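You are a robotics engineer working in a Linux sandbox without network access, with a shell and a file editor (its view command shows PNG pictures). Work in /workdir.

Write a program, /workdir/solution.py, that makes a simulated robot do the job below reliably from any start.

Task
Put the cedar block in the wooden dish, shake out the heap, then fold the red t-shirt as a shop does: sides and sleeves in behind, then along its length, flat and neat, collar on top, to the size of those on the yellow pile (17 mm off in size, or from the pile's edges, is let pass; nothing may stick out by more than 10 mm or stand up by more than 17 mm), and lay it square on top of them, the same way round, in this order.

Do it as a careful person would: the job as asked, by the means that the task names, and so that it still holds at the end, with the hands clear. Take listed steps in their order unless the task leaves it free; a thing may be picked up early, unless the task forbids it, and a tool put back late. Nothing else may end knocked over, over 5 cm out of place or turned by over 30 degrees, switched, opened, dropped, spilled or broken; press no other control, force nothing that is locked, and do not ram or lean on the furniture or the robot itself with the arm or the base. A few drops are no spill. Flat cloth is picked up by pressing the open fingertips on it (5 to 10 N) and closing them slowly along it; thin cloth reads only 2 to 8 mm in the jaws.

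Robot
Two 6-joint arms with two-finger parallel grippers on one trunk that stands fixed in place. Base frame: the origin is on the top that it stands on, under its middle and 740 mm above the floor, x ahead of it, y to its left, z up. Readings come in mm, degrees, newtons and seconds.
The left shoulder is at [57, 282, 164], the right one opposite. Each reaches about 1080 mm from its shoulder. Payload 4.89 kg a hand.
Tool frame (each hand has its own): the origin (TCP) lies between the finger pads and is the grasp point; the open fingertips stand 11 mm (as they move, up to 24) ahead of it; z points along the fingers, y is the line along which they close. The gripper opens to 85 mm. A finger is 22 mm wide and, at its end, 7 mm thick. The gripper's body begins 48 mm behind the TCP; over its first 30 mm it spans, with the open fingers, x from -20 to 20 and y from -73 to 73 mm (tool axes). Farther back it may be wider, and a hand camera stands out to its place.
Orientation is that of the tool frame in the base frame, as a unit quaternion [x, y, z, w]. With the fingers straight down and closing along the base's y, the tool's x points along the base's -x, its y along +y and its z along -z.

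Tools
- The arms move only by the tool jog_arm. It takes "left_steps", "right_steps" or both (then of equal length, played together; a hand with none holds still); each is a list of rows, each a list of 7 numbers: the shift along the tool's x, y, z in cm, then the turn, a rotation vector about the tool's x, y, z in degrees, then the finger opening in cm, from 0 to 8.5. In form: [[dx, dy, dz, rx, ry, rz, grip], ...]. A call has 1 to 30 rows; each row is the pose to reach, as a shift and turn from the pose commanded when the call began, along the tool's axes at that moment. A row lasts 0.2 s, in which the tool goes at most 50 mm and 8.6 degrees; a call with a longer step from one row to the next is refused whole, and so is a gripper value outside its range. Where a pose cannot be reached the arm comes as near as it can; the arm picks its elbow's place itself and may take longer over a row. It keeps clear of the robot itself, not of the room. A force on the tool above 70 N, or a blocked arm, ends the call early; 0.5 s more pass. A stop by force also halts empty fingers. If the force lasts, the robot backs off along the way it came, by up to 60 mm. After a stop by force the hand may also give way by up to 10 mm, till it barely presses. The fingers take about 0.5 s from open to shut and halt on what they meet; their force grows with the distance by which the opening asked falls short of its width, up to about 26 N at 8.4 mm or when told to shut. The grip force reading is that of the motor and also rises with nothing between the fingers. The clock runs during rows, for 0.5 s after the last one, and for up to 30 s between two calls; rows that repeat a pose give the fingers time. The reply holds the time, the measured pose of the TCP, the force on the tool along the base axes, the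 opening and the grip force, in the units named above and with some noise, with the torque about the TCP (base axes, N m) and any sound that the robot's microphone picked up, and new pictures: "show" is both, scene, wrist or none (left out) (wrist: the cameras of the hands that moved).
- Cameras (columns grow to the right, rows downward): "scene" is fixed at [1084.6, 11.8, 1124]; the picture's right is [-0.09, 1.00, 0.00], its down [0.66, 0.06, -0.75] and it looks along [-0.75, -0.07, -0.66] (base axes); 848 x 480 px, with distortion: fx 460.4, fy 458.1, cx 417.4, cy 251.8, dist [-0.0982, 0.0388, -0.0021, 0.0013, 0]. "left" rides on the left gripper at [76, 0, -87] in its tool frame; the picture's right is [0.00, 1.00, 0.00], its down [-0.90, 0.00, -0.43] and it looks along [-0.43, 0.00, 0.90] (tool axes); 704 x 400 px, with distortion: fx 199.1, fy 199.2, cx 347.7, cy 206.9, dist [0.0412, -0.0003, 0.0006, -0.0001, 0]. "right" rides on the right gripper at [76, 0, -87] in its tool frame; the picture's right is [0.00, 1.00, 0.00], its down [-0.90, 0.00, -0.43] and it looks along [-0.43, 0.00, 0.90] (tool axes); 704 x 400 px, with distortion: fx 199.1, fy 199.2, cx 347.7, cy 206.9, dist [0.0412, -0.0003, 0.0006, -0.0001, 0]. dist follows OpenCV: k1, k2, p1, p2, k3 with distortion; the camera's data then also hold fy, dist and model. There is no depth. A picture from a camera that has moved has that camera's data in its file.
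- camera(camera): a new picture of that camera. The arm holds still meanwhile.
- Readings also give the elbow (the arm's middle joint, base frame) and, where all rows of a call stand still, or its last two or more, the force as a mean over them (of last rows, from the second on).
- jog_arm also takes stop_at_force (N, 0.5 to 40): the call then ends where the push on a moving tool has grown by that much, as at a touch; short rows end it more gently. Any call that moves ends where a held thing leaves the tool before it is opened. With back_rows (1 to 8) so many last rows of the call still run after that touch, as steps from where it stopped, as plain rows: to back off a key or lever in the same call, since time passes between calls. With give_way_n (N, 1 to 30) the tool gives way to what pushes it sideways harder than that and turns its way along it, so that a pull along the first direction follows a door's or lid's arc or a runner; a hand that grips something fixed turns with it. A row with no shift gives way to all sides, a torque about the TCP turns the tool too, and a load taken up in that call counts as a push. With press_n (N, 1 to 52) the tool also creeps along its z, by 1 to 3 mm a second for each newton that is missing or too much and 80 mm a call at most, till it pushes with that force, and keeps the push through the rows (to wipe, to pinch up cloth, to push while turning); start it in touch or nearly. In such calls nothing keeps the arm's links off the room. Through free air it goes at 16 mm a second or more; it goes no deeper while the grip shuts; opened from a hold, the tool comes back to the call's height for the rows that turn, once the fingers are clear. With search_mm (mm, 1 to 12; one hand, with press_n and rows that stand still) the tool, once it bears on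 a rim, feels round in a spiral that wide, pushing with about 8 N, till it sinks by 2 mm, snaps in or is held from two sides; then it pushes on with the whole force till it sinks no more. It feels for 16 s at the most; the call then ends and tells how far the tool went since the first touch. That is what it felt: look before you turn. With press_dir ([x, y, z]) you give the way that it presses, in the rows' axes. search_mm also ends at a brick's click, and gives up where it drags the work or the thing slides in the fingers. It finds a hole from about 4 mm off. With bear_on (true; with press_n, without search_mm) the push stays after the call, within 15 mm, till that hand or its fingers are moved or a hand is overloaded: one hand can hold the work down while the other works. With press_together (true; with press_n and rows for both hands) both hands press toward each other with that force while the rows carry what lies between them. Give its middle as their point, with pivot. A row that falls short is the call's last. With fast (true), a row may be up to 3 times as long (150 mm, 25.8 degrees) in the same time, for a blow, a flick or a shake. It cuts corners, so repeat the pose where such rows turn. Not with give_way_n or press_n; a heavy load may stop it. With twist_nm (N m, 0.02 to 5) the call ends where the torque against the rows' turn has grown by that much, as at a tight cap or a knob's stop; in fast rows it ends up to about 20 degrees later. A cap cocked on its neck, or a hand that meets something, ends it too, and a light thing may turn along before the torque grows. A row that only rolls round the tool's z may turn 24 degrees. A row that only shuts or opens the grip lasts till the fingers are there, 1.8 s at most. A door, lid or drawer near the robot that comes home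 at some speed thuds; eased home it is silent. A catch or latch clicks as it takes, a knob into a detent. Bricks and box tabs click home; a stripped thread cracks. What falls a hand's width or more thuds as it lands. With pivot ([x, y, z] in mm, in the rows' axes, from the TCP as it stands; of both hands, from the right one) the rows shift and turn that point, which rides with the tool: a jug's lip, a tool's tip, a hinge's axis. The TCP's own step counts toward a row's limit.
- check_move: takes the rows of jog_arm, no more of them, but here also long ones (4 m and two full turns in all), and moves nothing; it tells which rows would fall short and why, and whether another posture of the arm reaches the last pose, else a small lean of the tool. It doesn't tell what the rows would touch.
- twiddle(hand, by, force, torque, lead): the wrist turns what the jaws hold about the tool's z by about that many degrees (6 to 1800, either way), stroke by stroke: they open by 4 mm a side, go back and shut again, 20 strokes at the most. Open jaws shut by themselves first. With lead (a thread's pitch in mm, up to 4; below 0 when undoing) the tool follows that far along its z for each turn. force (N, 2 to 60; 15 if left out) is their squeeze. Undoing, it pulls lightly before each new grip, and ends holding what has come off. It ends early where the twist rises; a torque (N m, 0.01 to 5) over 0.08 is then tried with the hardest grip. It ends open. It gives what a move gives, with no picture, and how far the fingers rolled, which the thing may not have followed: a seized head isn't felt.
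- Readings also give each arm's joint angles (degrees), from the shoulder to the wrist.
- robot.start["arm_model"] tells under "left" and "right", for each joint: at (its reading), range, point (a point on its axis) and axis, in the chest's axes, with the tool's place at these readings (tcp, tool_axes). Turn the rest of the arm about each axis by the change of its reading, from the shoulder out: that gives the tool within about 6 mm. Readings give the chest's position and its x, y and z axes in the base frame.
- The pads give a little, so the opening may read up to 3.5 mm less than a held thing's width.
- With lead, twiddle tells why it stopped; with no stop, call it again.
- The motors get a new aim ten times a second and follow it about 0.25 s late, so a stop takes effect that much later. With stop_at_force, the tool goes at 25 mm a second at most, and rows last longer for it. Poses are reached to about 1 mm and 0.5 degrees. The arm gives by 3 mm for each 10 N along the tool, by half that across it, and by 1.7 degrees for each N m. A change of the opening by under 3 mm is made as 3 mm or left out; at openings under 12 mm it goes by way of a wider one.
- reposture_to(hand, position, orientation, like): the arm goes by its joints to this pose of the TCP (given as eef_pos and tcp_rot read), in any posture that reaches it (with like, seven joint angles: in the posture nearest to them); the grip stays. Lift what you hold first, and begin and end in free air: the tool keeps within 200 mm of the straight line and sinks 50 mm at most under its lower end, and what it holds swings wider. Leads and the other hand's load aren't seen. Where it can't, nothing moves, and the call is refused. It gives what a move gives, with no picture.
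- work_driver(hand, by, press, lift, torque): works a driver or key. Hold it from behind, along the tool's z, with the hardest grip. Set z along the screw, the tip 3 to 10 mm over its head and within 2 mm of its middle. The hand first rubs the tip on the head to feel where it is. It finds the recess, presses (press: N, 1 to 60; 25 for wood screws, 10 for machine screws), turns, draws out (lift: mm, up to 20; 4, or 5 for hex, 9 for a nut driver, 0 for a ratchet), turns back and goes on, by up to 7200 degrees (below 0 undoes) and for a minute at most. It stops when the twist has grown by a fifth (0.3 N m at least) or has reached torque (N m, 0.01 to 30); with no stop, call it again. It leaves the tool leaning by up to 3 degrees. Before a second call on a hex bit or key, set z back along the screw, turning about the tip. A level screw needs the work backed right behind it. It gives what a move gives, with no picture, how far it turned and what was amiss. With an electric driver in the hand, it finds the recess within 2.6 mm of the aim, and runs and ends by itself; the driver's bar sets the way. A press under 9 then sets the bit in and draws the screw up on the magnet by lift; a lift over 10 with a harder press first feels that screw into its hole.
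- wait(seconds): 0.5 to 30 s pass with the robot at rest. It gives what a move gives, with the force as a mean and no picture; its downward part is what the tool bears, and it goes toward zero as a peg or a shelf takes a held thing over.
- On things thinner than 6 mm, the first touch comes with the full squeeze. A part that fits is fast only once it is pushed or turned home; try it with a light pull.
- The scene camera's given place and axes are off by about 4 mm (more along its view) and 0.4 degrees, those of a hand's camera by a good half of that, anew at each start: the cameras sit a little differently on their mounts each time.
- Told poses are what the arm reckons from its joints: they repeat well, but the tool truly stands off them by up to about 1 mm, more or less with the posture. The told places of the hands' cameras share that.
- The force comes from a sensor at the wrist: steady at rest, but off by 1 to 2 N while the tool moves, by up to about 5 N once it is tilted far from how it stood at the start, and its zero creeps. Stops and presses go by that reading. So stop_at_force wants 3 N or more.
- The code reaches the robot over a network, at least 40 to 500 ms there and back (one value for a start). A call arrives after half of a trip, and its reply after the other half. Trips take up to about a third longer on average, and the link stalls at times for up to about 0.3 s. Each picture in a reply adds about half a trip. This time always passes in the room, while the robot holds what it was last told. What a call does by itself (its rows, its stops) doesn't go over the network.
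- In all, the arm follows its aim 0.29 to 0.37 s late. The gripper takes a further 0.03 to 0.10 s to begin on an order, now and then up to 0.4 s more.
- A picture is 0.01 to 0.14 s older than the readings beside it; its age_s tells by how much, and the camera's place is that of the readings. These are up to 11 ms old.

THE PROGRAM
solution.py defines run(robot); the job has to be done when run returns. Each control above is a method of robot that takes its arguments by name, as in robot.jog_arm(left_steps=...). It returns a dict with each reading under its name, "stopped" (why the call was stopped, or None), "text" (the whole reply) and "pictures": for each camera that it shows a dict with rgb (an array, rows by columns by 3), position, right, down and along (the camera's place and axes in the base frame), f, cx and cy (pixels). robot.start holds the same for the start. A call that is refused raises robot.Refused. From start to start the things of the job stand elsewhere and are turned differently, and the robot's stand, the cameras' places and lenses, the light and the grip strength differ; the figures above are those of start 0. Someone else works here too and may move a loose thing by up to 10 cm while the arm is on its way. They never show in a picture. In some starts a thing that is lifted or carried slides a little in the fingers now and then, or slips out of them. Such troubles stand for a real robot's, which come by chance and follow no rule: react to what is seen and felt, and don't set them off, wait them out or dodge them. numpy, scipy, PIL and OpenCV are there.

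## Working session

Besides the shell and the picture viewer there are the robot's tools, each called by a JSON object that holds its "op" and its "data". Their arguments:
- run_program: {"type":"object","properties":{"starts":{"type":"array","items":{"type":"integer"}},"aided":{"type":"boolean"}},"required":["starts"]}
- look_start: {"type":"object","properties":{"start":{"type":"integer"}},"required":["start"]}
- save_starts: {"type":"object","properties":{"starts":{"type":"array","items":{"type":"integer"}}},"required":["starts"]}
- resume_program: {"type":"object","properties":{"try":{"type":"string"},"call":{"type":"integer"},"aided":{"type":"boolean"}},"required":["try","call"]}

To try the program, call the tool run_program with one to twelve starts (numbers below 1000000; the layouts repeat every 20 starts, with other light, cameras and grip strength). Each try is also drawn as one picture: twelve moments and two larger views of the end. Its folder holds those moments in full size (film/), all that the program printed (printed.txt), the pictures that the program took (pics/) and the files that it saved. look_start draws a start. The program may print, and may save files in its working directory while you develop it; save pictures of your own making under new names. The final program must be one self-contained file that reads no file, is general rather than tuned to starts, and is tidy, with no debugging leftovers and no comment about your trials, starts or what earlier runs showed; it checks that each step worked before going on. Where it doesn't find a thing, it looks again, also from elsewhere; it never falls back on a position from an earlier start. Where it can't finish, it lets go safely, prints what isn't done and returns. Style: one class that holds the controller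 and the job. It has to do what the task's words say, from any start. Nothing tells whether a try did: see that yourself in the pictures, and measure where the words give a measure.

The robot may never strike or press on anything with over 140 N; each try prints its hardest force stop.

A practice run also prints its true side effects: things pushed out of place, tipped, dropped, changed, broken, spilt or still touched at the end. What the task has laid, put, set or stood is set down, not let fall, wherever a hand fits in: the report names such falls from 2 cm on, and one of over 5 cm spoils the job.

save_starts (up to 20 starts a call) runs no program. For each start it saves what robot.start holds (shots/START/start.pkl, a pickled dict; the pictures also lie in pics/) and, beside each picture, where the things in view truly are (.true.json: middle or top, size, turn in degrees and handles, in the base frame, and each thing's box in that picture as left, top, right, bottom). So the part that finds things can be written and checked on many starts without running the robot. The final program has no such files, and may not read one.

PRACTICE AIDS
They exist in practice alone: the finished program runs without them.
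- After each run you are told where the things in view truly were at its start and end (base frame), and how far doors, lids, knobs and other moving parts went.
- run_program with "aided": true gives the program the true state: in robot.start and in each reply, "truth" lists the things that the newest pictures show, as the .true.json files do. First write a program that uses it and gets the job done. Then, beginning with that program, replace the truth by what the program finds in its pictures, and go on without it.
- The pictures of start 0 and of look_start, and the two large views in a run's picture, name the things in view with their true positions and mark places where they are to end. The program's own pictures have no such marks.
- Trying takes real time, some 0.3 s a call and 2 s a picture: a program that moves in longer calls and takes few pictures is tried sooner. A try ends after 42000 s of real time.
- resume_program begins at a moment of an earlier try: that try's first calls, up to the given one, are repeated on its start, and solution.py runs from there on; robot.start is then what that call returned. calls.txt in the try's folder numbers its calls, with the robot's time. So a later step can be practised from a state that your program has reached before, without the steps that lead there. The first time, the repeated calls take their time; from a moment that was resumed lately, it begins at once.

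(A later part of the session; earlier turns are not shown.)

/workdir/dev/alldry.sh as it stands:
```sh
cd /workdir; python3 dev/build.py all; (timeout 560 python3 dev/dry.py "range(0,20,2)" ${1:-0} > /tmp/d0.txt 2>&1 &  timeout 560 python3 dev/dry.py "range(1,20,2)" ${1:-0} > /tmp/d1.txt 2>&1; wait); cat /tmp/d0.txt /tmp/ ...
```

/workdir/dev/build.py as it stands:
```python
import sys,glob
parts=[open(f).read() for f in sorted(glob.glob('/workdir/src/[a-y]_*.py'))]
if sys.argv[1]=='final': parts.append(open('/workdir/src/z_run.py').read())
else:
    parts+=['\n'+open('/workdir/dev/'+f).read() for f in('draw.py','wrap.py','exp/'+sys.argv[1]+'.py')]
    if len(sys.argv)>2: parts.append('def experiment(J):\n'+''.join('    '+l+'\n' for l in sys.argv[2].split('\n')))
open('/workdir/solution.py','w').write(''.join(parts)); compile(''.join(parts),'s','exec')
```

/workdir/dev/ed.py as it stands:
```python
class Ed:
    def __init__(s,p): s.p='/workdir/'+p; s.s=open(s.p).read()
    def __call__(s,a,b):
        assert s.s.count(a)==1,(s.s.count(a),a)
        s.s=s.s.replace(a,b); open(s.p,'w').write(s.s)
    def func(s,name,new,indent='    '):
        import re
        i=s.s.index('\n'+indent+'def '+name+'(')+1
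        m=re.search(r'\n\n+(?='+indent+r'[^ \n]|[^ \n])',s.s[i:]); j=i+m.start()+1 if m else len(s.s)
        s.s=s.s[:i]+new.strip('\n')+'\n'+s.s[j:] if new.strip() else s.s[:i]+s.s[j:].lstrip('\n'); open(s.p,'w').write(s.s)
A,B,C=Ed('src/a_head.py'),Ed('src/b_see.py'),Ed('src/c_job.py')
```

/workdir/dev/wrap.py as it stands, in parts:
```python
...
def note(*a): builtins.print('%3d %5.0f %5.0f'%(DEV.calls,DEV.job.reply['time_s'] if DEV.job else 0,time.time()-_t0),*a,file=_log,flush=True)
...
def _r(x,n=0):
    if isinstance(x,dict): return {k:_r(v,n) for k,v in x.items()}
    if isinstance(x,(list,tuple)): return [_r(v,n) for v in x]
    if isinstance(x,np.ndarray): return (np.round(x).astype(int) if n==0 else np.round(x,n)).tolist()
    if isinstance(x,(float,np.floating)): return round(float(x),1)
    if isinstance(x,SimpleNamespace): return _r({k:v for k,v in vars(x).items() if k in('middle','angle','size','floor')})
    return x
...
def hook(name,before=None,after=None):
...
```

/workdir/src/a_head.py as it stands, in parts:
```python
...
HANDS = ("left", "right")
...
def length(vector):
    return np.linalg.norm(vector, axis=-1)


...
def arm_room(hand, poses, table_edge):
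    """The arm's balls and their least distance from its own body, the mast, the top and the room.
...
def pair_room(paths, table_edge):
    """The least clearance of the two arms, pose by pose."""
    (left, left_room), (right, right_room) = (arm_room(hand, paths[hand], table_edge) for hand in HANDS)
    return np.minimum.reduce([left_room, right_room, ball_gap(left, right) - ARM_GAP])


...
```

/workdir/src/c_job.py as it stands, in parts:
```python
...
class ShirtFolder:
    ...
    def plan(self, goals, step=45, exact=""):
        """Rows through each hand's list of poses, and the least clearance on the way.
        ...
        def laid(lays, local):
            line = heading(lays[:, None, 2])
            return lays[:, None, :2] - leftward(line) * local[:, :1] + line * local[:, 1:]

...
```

```bash
cd /workdir && cat >> dev/wrap.py <<'E'
def _tight(J,p,room,**k):
    if room<-3 and len(p)==2:
        r=pair_room(p,J.edge); i=r.argmin()
        for j in range(max(i-2,0),min(i+3,len(r))): note('   tight',j,len(r),_r(p['left'][j,:6]),_r(p['right'][j,:6]),_r(r[j]),[_r(arm_room(h,p[h][[j]],J.edge)[1]) for h in HANDS])
hook('play',before=_tight)
E
python3 dev/build.py all; python3 dev/dry.py "[15]" 0 >/dev/null; grep tight /tmp/dry15/log.txt | head; sh dev/alldry.sh 1 | grep -v '\[\] \[ done'; sh dev/alldry.sh 2 | grep -v '\[\] \[ done'
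```

```text
 65   142     4    tight 27 32 [430, -239, 91, -199, 0, 0] [82, -118, 91, -19, 6, 16] 1.7 [[104], [2]]
 65   142     4    tight 28 32 [430, -239, 74, -199, 0, 0] [82, -118, 74, -19, 3, 12] -6.7 [[103], [-7]]
 65   142     4    tight 29 32 [430, -239, 57, -199, 0, 0] [82, -118, 57, -19, 0, 8] -10.8 [[103], [-11]]
 65   142     4    tight 30 32 [430, -239, 40, -199, 0, 0] [82, -118, 40, -19, -6, 6] -8.0 [[102], [-8]]
 65   142     4    tight 31 32 [430, -239, 22, -199, 0, 0] [82, -118, 22, -19, -11, 4] 1.0 [[102], [1]]
14 ok 361 9	    [ seco coll stac] [[118 -50 84] [223 -108 108]] [-8.3] [ setback: the arms have no room for a move  done]
11 FAIL Stop(restart) 114 12	    [move draw open open rela rela rela rela rela rela rela rela rela rela rela] [[235 -284 126] [223 -284 126]] [-21.0 -21.0 -21.0 -21.0 -21.0 -21.0 -21.0 -21.0 -21.0 -21
13 FAIL Stop(restart) 415 11	    [move draw open open open draw open open open open draw open open open draw open open draw open] [[142 -120 96] [235 -260 114]] [] [ setback: the shirt does not come t
15 FAIL Stop(restart) 110 3	    [] [[165 -272 120] [106 -38 72]] [-10.8] [ setback: the arms have no room for a move]
17 FAIL Stop(restart) 83 11	    [move draw open rela rela rela rela rela rela rela rela rela rela rela rela] [[141 8 90] [247 -190 114]] [-14.5 -14.5 -14.5 -14.5 -14.5 -14.5 -14.5 -14.5 -14.5 -14.5 -1
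14 ok 376 11	    [ seco coll stac] [[106 -27 78] [223 -108 108]] [-12.4 -4.1] [ setback: the arms have no room for a move  done]
3 FAIL Stop(restart) 336 7	    [move draw open rela rela rela rela rela rela rela rela rela rela rela rela] [[141 8 90] [235 -272 126]] [-11.3 -11.3 -11.3 -11.3 -11.3 -11.3 -11.3 -11.3 -11.3 -11.3 -11
15 FAIL Stop(restart) 113 3	    [] [[165 -272 120] [106 -38 72]] [-10.8] [ setback: the arms have no room for a move]
```

```bash
cd /workdir && python3 dev/dry.py "[11,17,14]" 1 >/dev/null; for k in 11 17 14 3; do grep -B3 -m5 tight /tmp/dry$k/log.txt | cut -c1-230; echo; done
```

```text
 52   107     2 release l[101, -116, 7, -54, 0, 0] o=3.0 F[0, 0, 0] r[345, -452, 7, 126, 0, 0] o=3.0 F[0, 0, 0]
 55   113     2 cloth top0.44 hem0.99 ov0.87 w39 dn
 55   113     2 == relay
 55   113     3    tight 30 37 [255, -360, 130, -206, 16, 2] [138, -147, 137, -33, -32, 30] -16.0 [[46], [-16]]
 55   113     3    tight 31 37 [251, -374, 128, -210, 16, 3] [133, -148, 131, -33, -31, 28] -14.5 [[42], [-14]]
 55   113     3    tight 32 37 [246, -388, 125, -214, 16, 5] [128, -148, 125, -34, -30, 26] -21.0 [[38], [-21]]
 55   113     3    tight 33 37 [246, -388, 91, -214, 16, 2] [128, -148, 91, -34, -26, 24] -7.6 [[31], [-8]]
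 55   113     3    tight 34 37 [246, -388, 57, -214, 14, -2] [128, -148, 57, -34, -22, 22] -10.3 [[22], [10]]

 41    77     2 release l[158, 9, 7, -66, 0, 0] o=3.0 F[0, 0, 0] r[336, -389, 7, 114, 0, 0] o=3.0 F[0, 0, 0]
 44    83     2 cloth top0.44 hem0.99 ov0.87 w39 dn
 44    83     2 == relay
 44    83     2    tight 50 57 [334, -348, 125, -202, 16, 0] [217, -130, 194, -42, 2, 24] -5.5 [[55], [-5]]
 44    83     2    tight 51 57 [334, -348, 125, -202, 16, 0] [193, -131, 160, -47, 6, 24] -9.0 [[55], [2]]
 44    83     2    tight 52 57 [334, -348, 125, -202, 16, 0] [168, -132, 125, -52, 8, 22] -14.5 [[55], [0]]
 44    83     2    tight 53 57 [334, -348, 91, -202, 16, 0] [168, -132, 91, -52, 6, 18] -3.9 [[65], [-4]]
 44    83     2    tight 54 57 [334, -348, 57, -202, 14, -2] [168, -132, 57, -52, 0, 14] -3.3 [[60], [-3]]

 41    75     1 release l[96, -25, 7, -72, 22, 0] o=3.0 F[0, 0, 0] r[234, -447, 7, 108, 22, 0] o=3.0 F[0, 0, 0]
 44    81     2 cloth top0.45 hem0.99 ov0.87 w39 UP
 44    81     2 == open_up
 44    81     2    tight 38 45 [501, -321, 131, -201, -2, 0] [111, -134, 131, -28, -22, 30] -5.6 [[38], [-6]]
 44    81     2    tight 39 45 [500, -334, 128, -205, -3, 0] [105, -131, 128, -28, -20, 28] -3.1 [[29], [-2]]
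 44    81     2    tight 40 45 [500, -348, 125, -209, -5, 0] [98, -128, 125, -29, -18, 26] -8.3 [[18], [-8]]
 44    81     2    tight 41 45 [500, -348, 91, -209, -2, 0] [98, -128, 91, -29, -16, 22] -1.8 [[21], [-2]]
 44    81     2    tight 42 45 [500, -348, 57, -209, 0, 0] [98, -128, 57, -29, -14, 16] -0.1 [[26], [0]]

 44    83     2 cloth top0.45 hem0.99 ov0.87 w39 UP
 44    83     2 == relay
 48    94     2 pinched l[624, -180, 0, -209, 10, -6] o=3.0 F[0, 0, 0] r[486, 54, 0, -89, 0, -24] o=3.0 F[0, 0, 0]
 48    94     2    tight 2 31 [624, -180, 44, -209, 12, 4] [486, 54, 44, -89, -4, -13] -5.1 [[-5], [152]]
 48    94     2    tight 3 31 [624, -180, 53, -209, 10, 8] [486, 54, 53, -89, -6, -10] -6.9 [[-7], [153]]
 48    94     2    tight 4 31 [624, -180, 70, -209, 8, 14] [486, 54, 70, -89, -8, -6] -11.3 [[-11], [153]]
 48    94     2    tight 5 31 [628, -176, 82, -206, 8, 14] [476, 48, 82, -86, -7, -4] 5.2 [[5], [154]]
 48    94     2    tight 6 31 [633, -171, 94, -202, 8, 14] [467, 41, 94, -82, -6, -2] 21.6 [[22], [155]]
```

```bash
cd /workdir && python3 - <<'E'
exec(open('/workdir/dev/ed.py').read())
C('''        room = pair_room(paths, self.edge)
        return {hand: paths[hand][1:] for hand in goals}, room.min() - min(room[0], 0)
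''','''        rooms = pair_room(paths, self.edge)
        room = rooms.min() - min(rooms[0], 0)
        if room < -2 and step > 20 and exact != "all":
            return self.plan(goals, 16, exact)
        return {hand: paths[hand][1:] for hand in goals}, room
''')
C('''        self.ends = []
        self.luck''','''        self.ends = []
        self.tried = []
        self.luck''')
C('''    def stance_for(self''','''    def doubt(self, hand, places):
        """A cost for places where that hand has already pinched in vain since the cloth was last laid."""
        return 200 * sum(length(places - stance[hand][:2]) < 25 for stance in self.tried if hand in stance)

    def stance_for(self''')
C("        return dict(zip(HANDS, stances[0])), cost[0] + rims.sum()","        return dict(zip(HANDS, stances[0])), cost[0] + rims.sum() + sum(map(self.doubt, HANDS, pair))")
C('''onto the inward one if given."""
''','''onto the inward one if given."""
        self.tried.append(stance)
''')
C('''        self.ends = [self.at[hand][:2] for hand in self.holding]
''','''        self.ends, self.tried = [self.at[hand][:2] for hand in self.holding], []
''')
C("cost += liking + self.luck","cost += liking + self.doubt(hand, places) + self.luck")
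E
for s in 0 1 2 3; do sh dev/alldry.sh $s | grep -v '\[\] \[ done'; done
```

```text
14 ok 361 11	    [ seco coll stac] [[118 -50 84] [223 -108 108]] [-11.9] [ setback: the arms have no room for a move  done]
11 ok 278 8	    [ seco coll stac] [[153 -62 90] [282 -120 102]] [-18.7] [ setback: the arms have no room for a move  done]
13 FAIL Stop(restart) 415 11	    [move draw open open open draw open open open open draw open open open draw open open draw open] [[142 -120 96] [235 -260 114]] [] [ setback: the shirt does not come t
17 ok 249 8	    [ seco coll stac] [[153 -62 90] [270 -108 102]] [-6.6] [ setback: the arms have no room for a move  done]
14 ok 379 12	    [ seco coll stac] [[106 -27 78] [223 -108 108]] [-12.1] [ setback: the arms have no room for a move  done]
3 ok 267 6	    [ seco coll stac] [[153 -62 90] [282 -120 102]] [-12.9] [ setback: the arms have no room for a move  done]
18 ok 247 8	    [ seco coll stac] [[153 -50 90] [270 -108 102]] [-12.7] [ setback: the arms have no room for a move  done]
```

{"op": "run_program", "data": {"starts": [100,101,103,105,106,107,109,110,113,114,115,119], "aided": true}}

```text
start 100: the program ran to its end; ended at 272 s after 90 calls; force stops 0; side effects: none; picture: runs/036_start100/film.png
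truly, at the start (base frame, mm): cedar block middle [489.0, 259.0, 51.0], turned 94.0 degrees; wooden dish top [442.0, -495.0, 5.0], turned 85.0 degrees; red t-shirt middle [159.0, 197.0, 31.0], its own corners (two of the hem, then the upper outer ends) [[227.0, 200.0, 2.0], [169.0, 195.0, 2.0], [124.0, 295.0, 1.0], [214.0, 123.0, 1.0]], the middle of its top edge [59.0, 205.0, 2.0], 20% lying open; folded child t-shirt middle [471.0, 262.0, 31.0], turned 80.0 degrees; folded child t-shirt middle [474.0, 265.0, 10.0], turned 78.0 degrees; wooden dish middle [442.0, -495.0, 12.0], turned 85.0 degrees
truly, at the end (base frame, mm): cedar block middle [442.0, -498.0, 14.0], turned 175.0 degrees; wooden dish top [442.0, -495.0, 5.0], turned 85.0 degrees; red t-shirt middle [475.0, 253.0, 53.0], its own corners (two of the hem, then the upper outer ends) [[372.0, 213.0, 51.0], [389.0, 294.0, 59.0], [444.0, 222.0, 59.0], [436.0, 188.0, 49.0]], the middle of its top edge [375.0, 285.0, 54.0], 29% lying open; folded child t-shirt middle [472.0, 262.0, 31.0], turned 80.0 degrees; folded child t-shirt middle [475.0, 265.0, 10.0], turned 78.0 degrees; wooden dish middle [442.0, -495.0, 12.0], turned 85.0 degrees
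FAIL Stop('restart') 271 3322

start 101: the program ran to its end; ended at 284 s after 103 calls; force stops 0; side effects: none; picture: runs/036_start101/film.png
truly, at the start (base frame, mm): cedar block middle [435.0, 156.0, 51.0], turned 109.0 degrees; wooden dish top [473.0, -518.0, 5.0], turned 71.0 degrees; red t-shirt middle [134.0, 201.0, 31.0], its own corners (two of the hem, then the upper outer ends) [[201.0, 194.0, 2.0], [142.0, 198.0, 2.0], [113.0, 303.0, 1.0], [178.0, 120.0, 1.0]], the middle of its top edge [35.0, 224.0, 2.0], 21% lying open; folded child t-shirt middle [417.0, 155.0, 31.0], turned 95.0 degrees; folded child t-shirt middle [419.0, 158.0, 10.0], turned 93.0 degrees; wooden dish middle [473.0, -518.0, 12.0], turned 71.0 degrees
truly, at the end (base frame, mm): cedar block middle [474.0, -521.0, 14.0], turned 162.0 degrees; wooden dish top [473.0, -518.0, 5.0], turned 71.0 degrees; red t-shirt middle [432.0, 145.0, 53.0], its own corners (two of the hem, then the upper outer ends) [[342.0, 69.0, 52.0], [332.0, 139.0, 48.0], [410.0, 89.0, 56.0], [440.0, 113.0, 46.0]], the middle of its top edge [330.0, 129.0, 50.0], 27% lying open; folded child t-shirt middle [418.0, 155.0, 31.0], turned 95.0 degrees; folded child t-shirt middle [420.0, 158.0, 10.0], turned 93.0 degrees; wooden dish middle [473.0, -518.0, 12.0], turned 71.0 degrees
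FAIL Stop('restart') 284 3404

start 103: the program ran to its end; ended at 348 s after 109 calls; force stops 0; side effects: none; picture: runs/036_start103/film.png
truly, at the start (base frame, mm): cedar block middle [481.0, 276.0, 51.0], turned 115.0 degrees; wooden dish top [519.0, -486.0, 5.0], turned 82.0 degrees; red t-shirt middle [130.0, 210.0, 31.0], its own corners (two of the hem, then the upper outer ends) [[195.0, 226.0, 2.0], [139.0, 210.0, 1.0], [75.0, 299.0, 1.0], [198.0, 149.0, 1.0]], the middle of its top edge [29.0, 198.0, 2.0], 20% lying open; folded child t-shirt middle [464.0, 272.0, 31.0], turned 100.0 degrees; folded child t-shirt middle [466.0, 276.0, 10.0], turned 99.0 degrees; wooden dish middle [519.0, -486.0, 12.0], turned 82.0 degrees
truly, at the end (base frame, mm): cedar block middle [520.0, -488.0, 14.0], turned 172.0 degrees; wooden dish top [519.0, -486.0, 5.0], turned 82.0 degrees; red t-shirt middle [469.0, 270.0, 52.0], its own corners (two of the hem, then the upper outer ends) [[384.0, 183.0, 52.0], [376.0, 250.0, 51.0], [454.0, 242.0, 58.0], [478.0, 205.0, 51.0]], the middle of its top edge [362.0, 256.0, 50.0], 30% lying open; folded child t-shirt middle [464.0, 273.0, 31.0], turned 100.0 degrees; folded child t-shirt middle [466.0, 276.0, 10.0], turned 99.0 degrees; wooden dish middle [519.0, -486.0, 12.0], turned 82.0 degrees
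FAIL Stop('restart') 348 3935

start 105: the program ran to its end; ended at 451 s after 138 calls; force stops 0; side effects: none; picture: runs/036_start105/film.png
truly, at the start (base frame, mm): cedar block middle [493.0, 233.0, 51.0], turned 107.0 degrees; wooden dish top [550.0, -510.0, 5.0], turned 118.0 degrees; red t-shirt middle [165.0, 203.0, 31.0], its own corners (two of the hem, then the upper outer ends) [[232.0, 208.0, 2.0], [174.0, 201.0, 2.0], [127.0, 299.0, 1.0], [222.0, 130.0, 1.0]], the middle of its top edge [64.0, 208.0, 2.0], 20% lying open; folded child t-shirt middle [475.0, 232.0, 31.0], turned 93.0 degrees; folded child t-shirt middle [478.0, 235.0, 10.0], turned 91.0 degrees
truly, at the end (base frame, mm): cedar block middle [549.0, -512.0, 14.0], turned -152.0 degrees; wooden dish top [550.0, -510.0, 5.0], turned 118.0 degrees; red t-shirt middle [483.0, 234.0, 53.0], its own corners (two of the hem, then the upper outer ends) [[383.0, 197.0, 51.0], [398.0, 253.0, 56.0], [447.0, 191.0, 59.0], [464.0, 263.0, 54.0]], the middle of its top edge [383.0, 220.0, 52.0], 27% lying open; folded child t-shirt middle [476.0, 233.0, 31.0], turned 92.0 degrees; folded child t-shirt middle [478.0, 236.0, 10.0], turned 91.0 degrees; wooden dish middle [550.0, -510.0, 12.0], turned 118.0 degrees
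FAIL Stop('restart') 451 4839

start 106: the program ran to its end; ended at 298 s after 100 calls; force stops 0; side effects: none; picture: runs/036_start106/film.png
truly, at the start (base frame, mm): cedar block middle [311.0, 221.0, 51.0], turned 138.0 degrees; wooden dish top [325.0, -501.0, 5.0], turned 101.0 degrees; red t-shirt middle [-25.0, 161.0, 31.0], its own corners (two of the hem, then the upper outer ends) [[41.0, 147.0, 2.0], [-17.0, 156.0, 2.0], [-37.0, 264.0, 1.0], [11.0, 75.0, 1.0]], the middle of its top edge [-121.0, 192.0, 2.0], 20% lying open; folded child t-shirt middle [296.0, 211.0, 31.0], turned 123.0 degrees; folded child t-shirt middle [297.0, 215.0, 10.0], turned 122.0 degrees
truly, at the end (base frame, mm): cedar block middle [331.0, -505.0, 14.0], turned 10.0 degrees; wooden dish top [325.0, -501.0, 5.0], turned 101.0 degrees; red t-shirt middle [276.0, -170.0, 7.0], its own corners (two of the hem, then the upper outer ends) [[438.0, -298.0, 2.0], [289.0, -392.0, 2.0], [234.0, -69.0, 30.0], [427.0, -19.0, 5.0]], the middle of its top edge [168.0, -19.0, 2.0], 71% lying open; folded child t-shirt middle [296.0, 211.0, 31.0], turned 123.0 degrees; folded child t-shirt middle [297.0, 215.0, 10.0], turned 122.0 degrees
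FAIL Stop('restart') 298 3412

start 107: the program ran to its end; ended at 274 s after 98 calls; force stops 0; side effects: none; picture: runs/036_start107/film.png
truly, at the start (base frame, mm): cedar block middle [492.0, 178.0, 51.0], turned 104.0 degrees; wooden dish top [492.0, -519.0, 5.0], turned 109.0 degrees; red t-shirt middle [185.0, 87.0, 31.0], its own corners (two of the hem, then the upper outer ends) [[252.0, 96.0, 2.0], [195.0, 86.0, 1.0], [141.0, 181.0, 1.0], [247.0, 18.0, 1.0]], the middle of its top edge [84.0, 86.0, 2.0], 20% lying open; folded child t-shirt middle [474.0, 178.0, 31.0], turned 89.0 degrees; folded child t-shirt middle [476.0, 181.0, 10.0], turned 88.0 degrees
truly, at the end (base frame, mm): cedar block middle [489.0, -519.0, 14.0], turned -160.0 degrees; wooden dish top [492.0, -519.0, 5.0], turned 109.0 degrees; red t-shirt middle [467.0, 174.0, 51.0], its own corners (two of the hem, then the upper outer ends) [[360.0, 125.0, 45.0], [361.0, 197.0, 53.0], [456.0, 123.0, 65.0], [453.0, 124.0, 51.0]], the middle of its top edge [367.0, 187.0, 54.0], 27% lying open; folded child t-shirt middle [481.0, 191.0, 31.0], turned 85.0 degrees; folded child t-shirt middle [477.0, 181.0, 10.0], turned 88.0 degrees; wooden dish middle [492.0, -519.0, 12.0], turned 109.0 degrees
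FAIL Stop('restart') 273 3387

start 109: the program ran to its end; ended at 354 s after 126 calls; force stops 0; side effects: none; picture: runs/036_start109/film.png
truly, at the start (base frame, mm): cedar block middle [458.0, 291.0, 51.0], turned 125.0 degrees; wooden dish top [445.0, -482.0, 5.0], turned 108.0 degrees; red t-shirt middle [153.0, 196.0, 30.0], its own corners (two of the hem, then the upper outer ends) [[217.0, 176.0, 2.0], [161.0, 191.0, 1.0], [152.0, 299.0, 1.0], [180.0, 107.0, 1.0]], the middle of its top edge [60.0, 237.0, 2.0], 21% lying open; folded child t-shirt middle [441.0, 285.0, 31.0], turned 111.0 degrees; folded child t-shirt middle [443.0, 289.0, 10.0], turned 110.0 degrees
truly, at the end (base frame, mm): cedar block middle [448.0, -479.0, 14.0], turned -162.0 degrees; wooden dish top [445.0, -482.0, 5.0], turned 108.0 degrees; red t-shirt middle [444.0, 280.0, 52.0], its own corners (two of the hem, then the upper outer ends) [[372.0, 192.0, 51.0], [351.0, 247.0, 53.0], [439.0, 227.0, 55.0], [417.0, 299.0, 50.0]], the middle of its top edge [351.0, 234.0, 51.0], 27% lying open; folded child t-shirt middle [442.0, 285.0, 31.0], turned 111.0 degrees; folded child t-shirt middle [443.0, 289.0, 10.0], turned 110.0 degrees; wooden dish middle [445.0, -482.0, 12.0], turned 108.0 degrees
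ok 354 3928

start 110: the program ran to its end; ended at 397 s after 118 calls; force stops 0; side effects: none; picture: runs/036_start110/film.png
truly, at the start (base frame, mm): cedar block middle [319.0, 327.0, 51.0], turned 126.0 degrees; wooden dish top [280.0, -494.0, 5.0], turned 74.0 degrees; red t-shirt middle [6.0, 150.0, 31.0], its own corners (two of the hem, then the upper outer ends) [[73.0, 158.0, 2.0], [15.0, 149.0, 1.0], [-37.0, 244.0, 1.0], [67.0, 80.0, 1.0]], the middle of its top edge [-95.0, 150.0, 2.0], 20% lying open; folded child t-shirt middle [302.0, 320.0, 31.0], turned 111.0 degrees; folded child t-shirt middle [304.0, 324.0, 10.0], turned 110.0 degrees
truly, at the end (base frame, mm): cedar block middle [288.0, -496.0, 14.0], turned 165.0 degrees; wooden dish top [280.0, -494.0, 5.0], turned 74.0 degrees; red t-shirt middle [244.0, -33.0, 6.0], its own corners (two of the hem, then the upper outer ends) [[302.0, -198.0, 2.0], [220.0, -220.0, 32.0], [255.0, 86.0, 10.0], [433.0, 108.0, 7.0]], the middle of its top edge [178.0, 149.0, 2.0], 67% lying open; folded child t-shirt middle [302.0, 320.0, 31.0], turned 111.0 degrees; folded child t-shirt middle [304.0, 324.0, 10.0], turned 110.0 degrees
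FAIL Stop('restart') 397 5410

start 113: the program ran to its end; ended at 314 s after 113 calls; force stops 0; side effects: none; picture: runs/036_start113/film.png
truly, at the start (base frame, mm): cedar block middle [462.0, 146.0, 51.0], turned 87.0 degrees; wooden dish top [455.0, -487.0, 5.0], turned 126.0 degrees; red t-shirt middle [178.0, 212.0, 31.0], its own corners (two of the hem, then the upper outer ends) [[243.0, 229.0, 2.0], [187.0, 212.0, 2.0], [123.0, 300.0, 1.0], [247.0, 151.0, 1.0]], the middle of its top edge [78.0, 199.0, 2.0], 20% lying open; folded child t-shirt middle [445.0, 151.0, 31.0], turned 73.0 degrees; folded child t-shirt middle [449.0, 153.0, 10.0], turned 71.0 degrees; wooden dish middle [455.0, -487.0, 12.0], turned 126.0 degrees
truly, at the end (base frame, mm): cedar block middle [459.0, -495.0, 14.0], turned -147.0 degrees; wooden dish top [457.0, -495.0, 5.0], turned 123.0 degrees; red t-shirt middle [448.0, 145.0, 52.0], its own corners (two of the hem, then the upper outer ends) [[336.0, 120.0, 51.0], [358.0, 197.0, 56.0], [408.0, 109.0, 62.0], [436.0, 102.0, 46.0]], the middle of its top edge [347.0, 176.0, 52.0], 28% lying open; folded child t-shirt middle [446.0, 151.0, 31.0], turned 73.0 degrees; folded child t-shirt middle [449.0, 153.0, 10.0], turned 71.0 degrees; wooden dish middle [457.0, -495.0, 12.0], turned 123.0 degrees
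FAIL Stop('restart') 313 3465

start 114: the program ran to its end; ended at 400 s after 127 calls; force stops 0; side effects: none; picture: runs/036_start114/film.png
truly, at the start (base frame, mm): cedar block middle [330.0, 275.0, 51.0], turned 95.0 degrees; wooden dish top [363.0, -505.0, 5.0], turned 120.0 degrees; red t-shirt middle [6.0, 198.0, 31.0], its own corners (two of the hem, then the upper outer ends) [[74.0, 194.0, 2.0], [15.0, 195.0, 2.0], [-19.0, 299.0, 1.0], [54.0, 119.0, 1.0]], the middle of its top edge [-93.0, 216.0, 2.0], 21% lying open; folded child t-shirt middle [312.0, 278.0, 31.0], turned 81.0 degrees; folded child t-shirt middle [315.0, 280.0, 10.0], turned 80.0 degrees
truly, at the end (base frame, mm): cedar block middle [364.0, -498.0, 14.0], turned -150.0 degrees; wooden dish top [363.0, -505.0, 5.0], turned 120.0 degrees; red t-shirt middle [315.0, 272.0, 52.0], its own corners (two of the hem, then the upper outer ends) [[213.0, 234.0, 53.0], [224.0, 297.0, 51.0], [277.0, 222.0, 59.0], [295.0, 274.0, 46.0]], the middle of its top edge [212.0, 292.0, 55.0], 26% lying open; folded child t-shirt middle [325.0, 292.0, 31.0], turned 76.0 degrees; wooden dish middle [363.0, -505.0, 12.0], turned 120.0 degrees; folded child t-shirt middle [315.0, 280.0, 10.0], turned 80.0 degrees
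ok 400 4337

start 115: the program ran to its end; ended at 314 s after 114 calls; force stops 0; side effects: none; picture: runs/036_start115/film.png
truly, at the start (base frame, mm): cedar block middle [348.0, 203.0, 51.0], turned 112.0 degrees; wooden dish top [403.0, -534.0, 5.0], turned 90.0 degrees; red t-shirt middle [7.0, 197.0, 31.0], its own corners (two of the hem, then the upper outer ends) [[71.0, 220.0, 2.0], [17.0, 198.0, 1.0], [-54.0, 280.0, 1.0], [82.0, 142.0, 1.0]], the middle of its top edge [-92.0, 175.0, 2.0], 21% lying open; folded child t-shirt middle [331.0, 200.0, 31.0], turned 98.0 degrees; folded child t-shirt middle [333.0, 204.0, 10.0], turned 96.0 degrees
truly, at the end (base frame, mm): cedar block middle [401.0, -542.0, 14.0], turned 180.0 degrees; wooden dish top [403.0, -534.0, 5.0], turned 90.0 degrees; red t-shirt middle [337.0, 192.0, 52.0], its own corners (two of the hem, then the upper outer ends) [[238.0, 131.0, 52.0], [233.0, 192.0, 55.0], [308.0, 142.0, 60.0], [344.0, 166.0, 47.0]], the middle of its top edge [242.0, 176.0, 54.0], 28% lying open; wooden dish middle [403.0, -534.0, 12.0], turned 90.0 degrees; folded child t-shirt middle [331.0, 201.0, 31.0], turned 98.0 degrees; folded child t-shirt middle [333.0, 204.0, 10.0], turned 96.0 degrees
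ok 313 3544

start 119: the program ran to its end; ended at 302 s after 113 calls; force stops 0; side effects: none; picture: runs/036_start119/film.png
truly, at the start (base frame, mm): cedar block middle [414.0, 117.0, 51.0], turned 111.0 degrees; wooden dish top [433.0, -483.0, 5.0], turned 68.0 degrees; red t-shirt middle [49.0, 160.0, 31.0], its own corners (two of the hem, then the upper outer ends) [[117.0, 165.0, 2.0], [59.0, 158.0, 2.0], [12.0, 256.0, 1.0], [107.0, 88.0, 1.0]], the middle of its top edge [-52.0, 165.0, 2.0], 21% lying open; folded child t-shirt middle [396.0, 115.0, 31.0], turned 97.0 degrees; folded child t-shirt middle [399.0, 118.0, 10.0], turned 95.0 degrees; wooden dish middle [433.0, -483.0, 12.0], turned 68.0 degrees
truly, at the end (base frame, mm): cedar block middle [430.0, -494.0, 14.0], turned 160.0 degrees; wooden dish top [433.0, -491.0, 5.0], turned 69.0 degrees; red t-shirt middle [401.0, 109.0, 52.0], its own corners (two of the hem, then the upper outer ends) [[312.0, 48.0, 50.0], [303.0, 112.0, 57.0], [381.0, 45.0, 57.0], [369.0, 73.0, 47.0]], the middle of its top edge [301.0, 94.0, 52.0], 27% lying open; wooden dish middle [433.0, -491.0, 12.0], turned 69.0 degrees; folded child t-shirt middle [398.0, 115.0, 31.0], turned 96.0 degrees; folded child t-shirt middle [399.0, 118.0, 10.0], turned 95.0 degrees
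ok 302 3385
```

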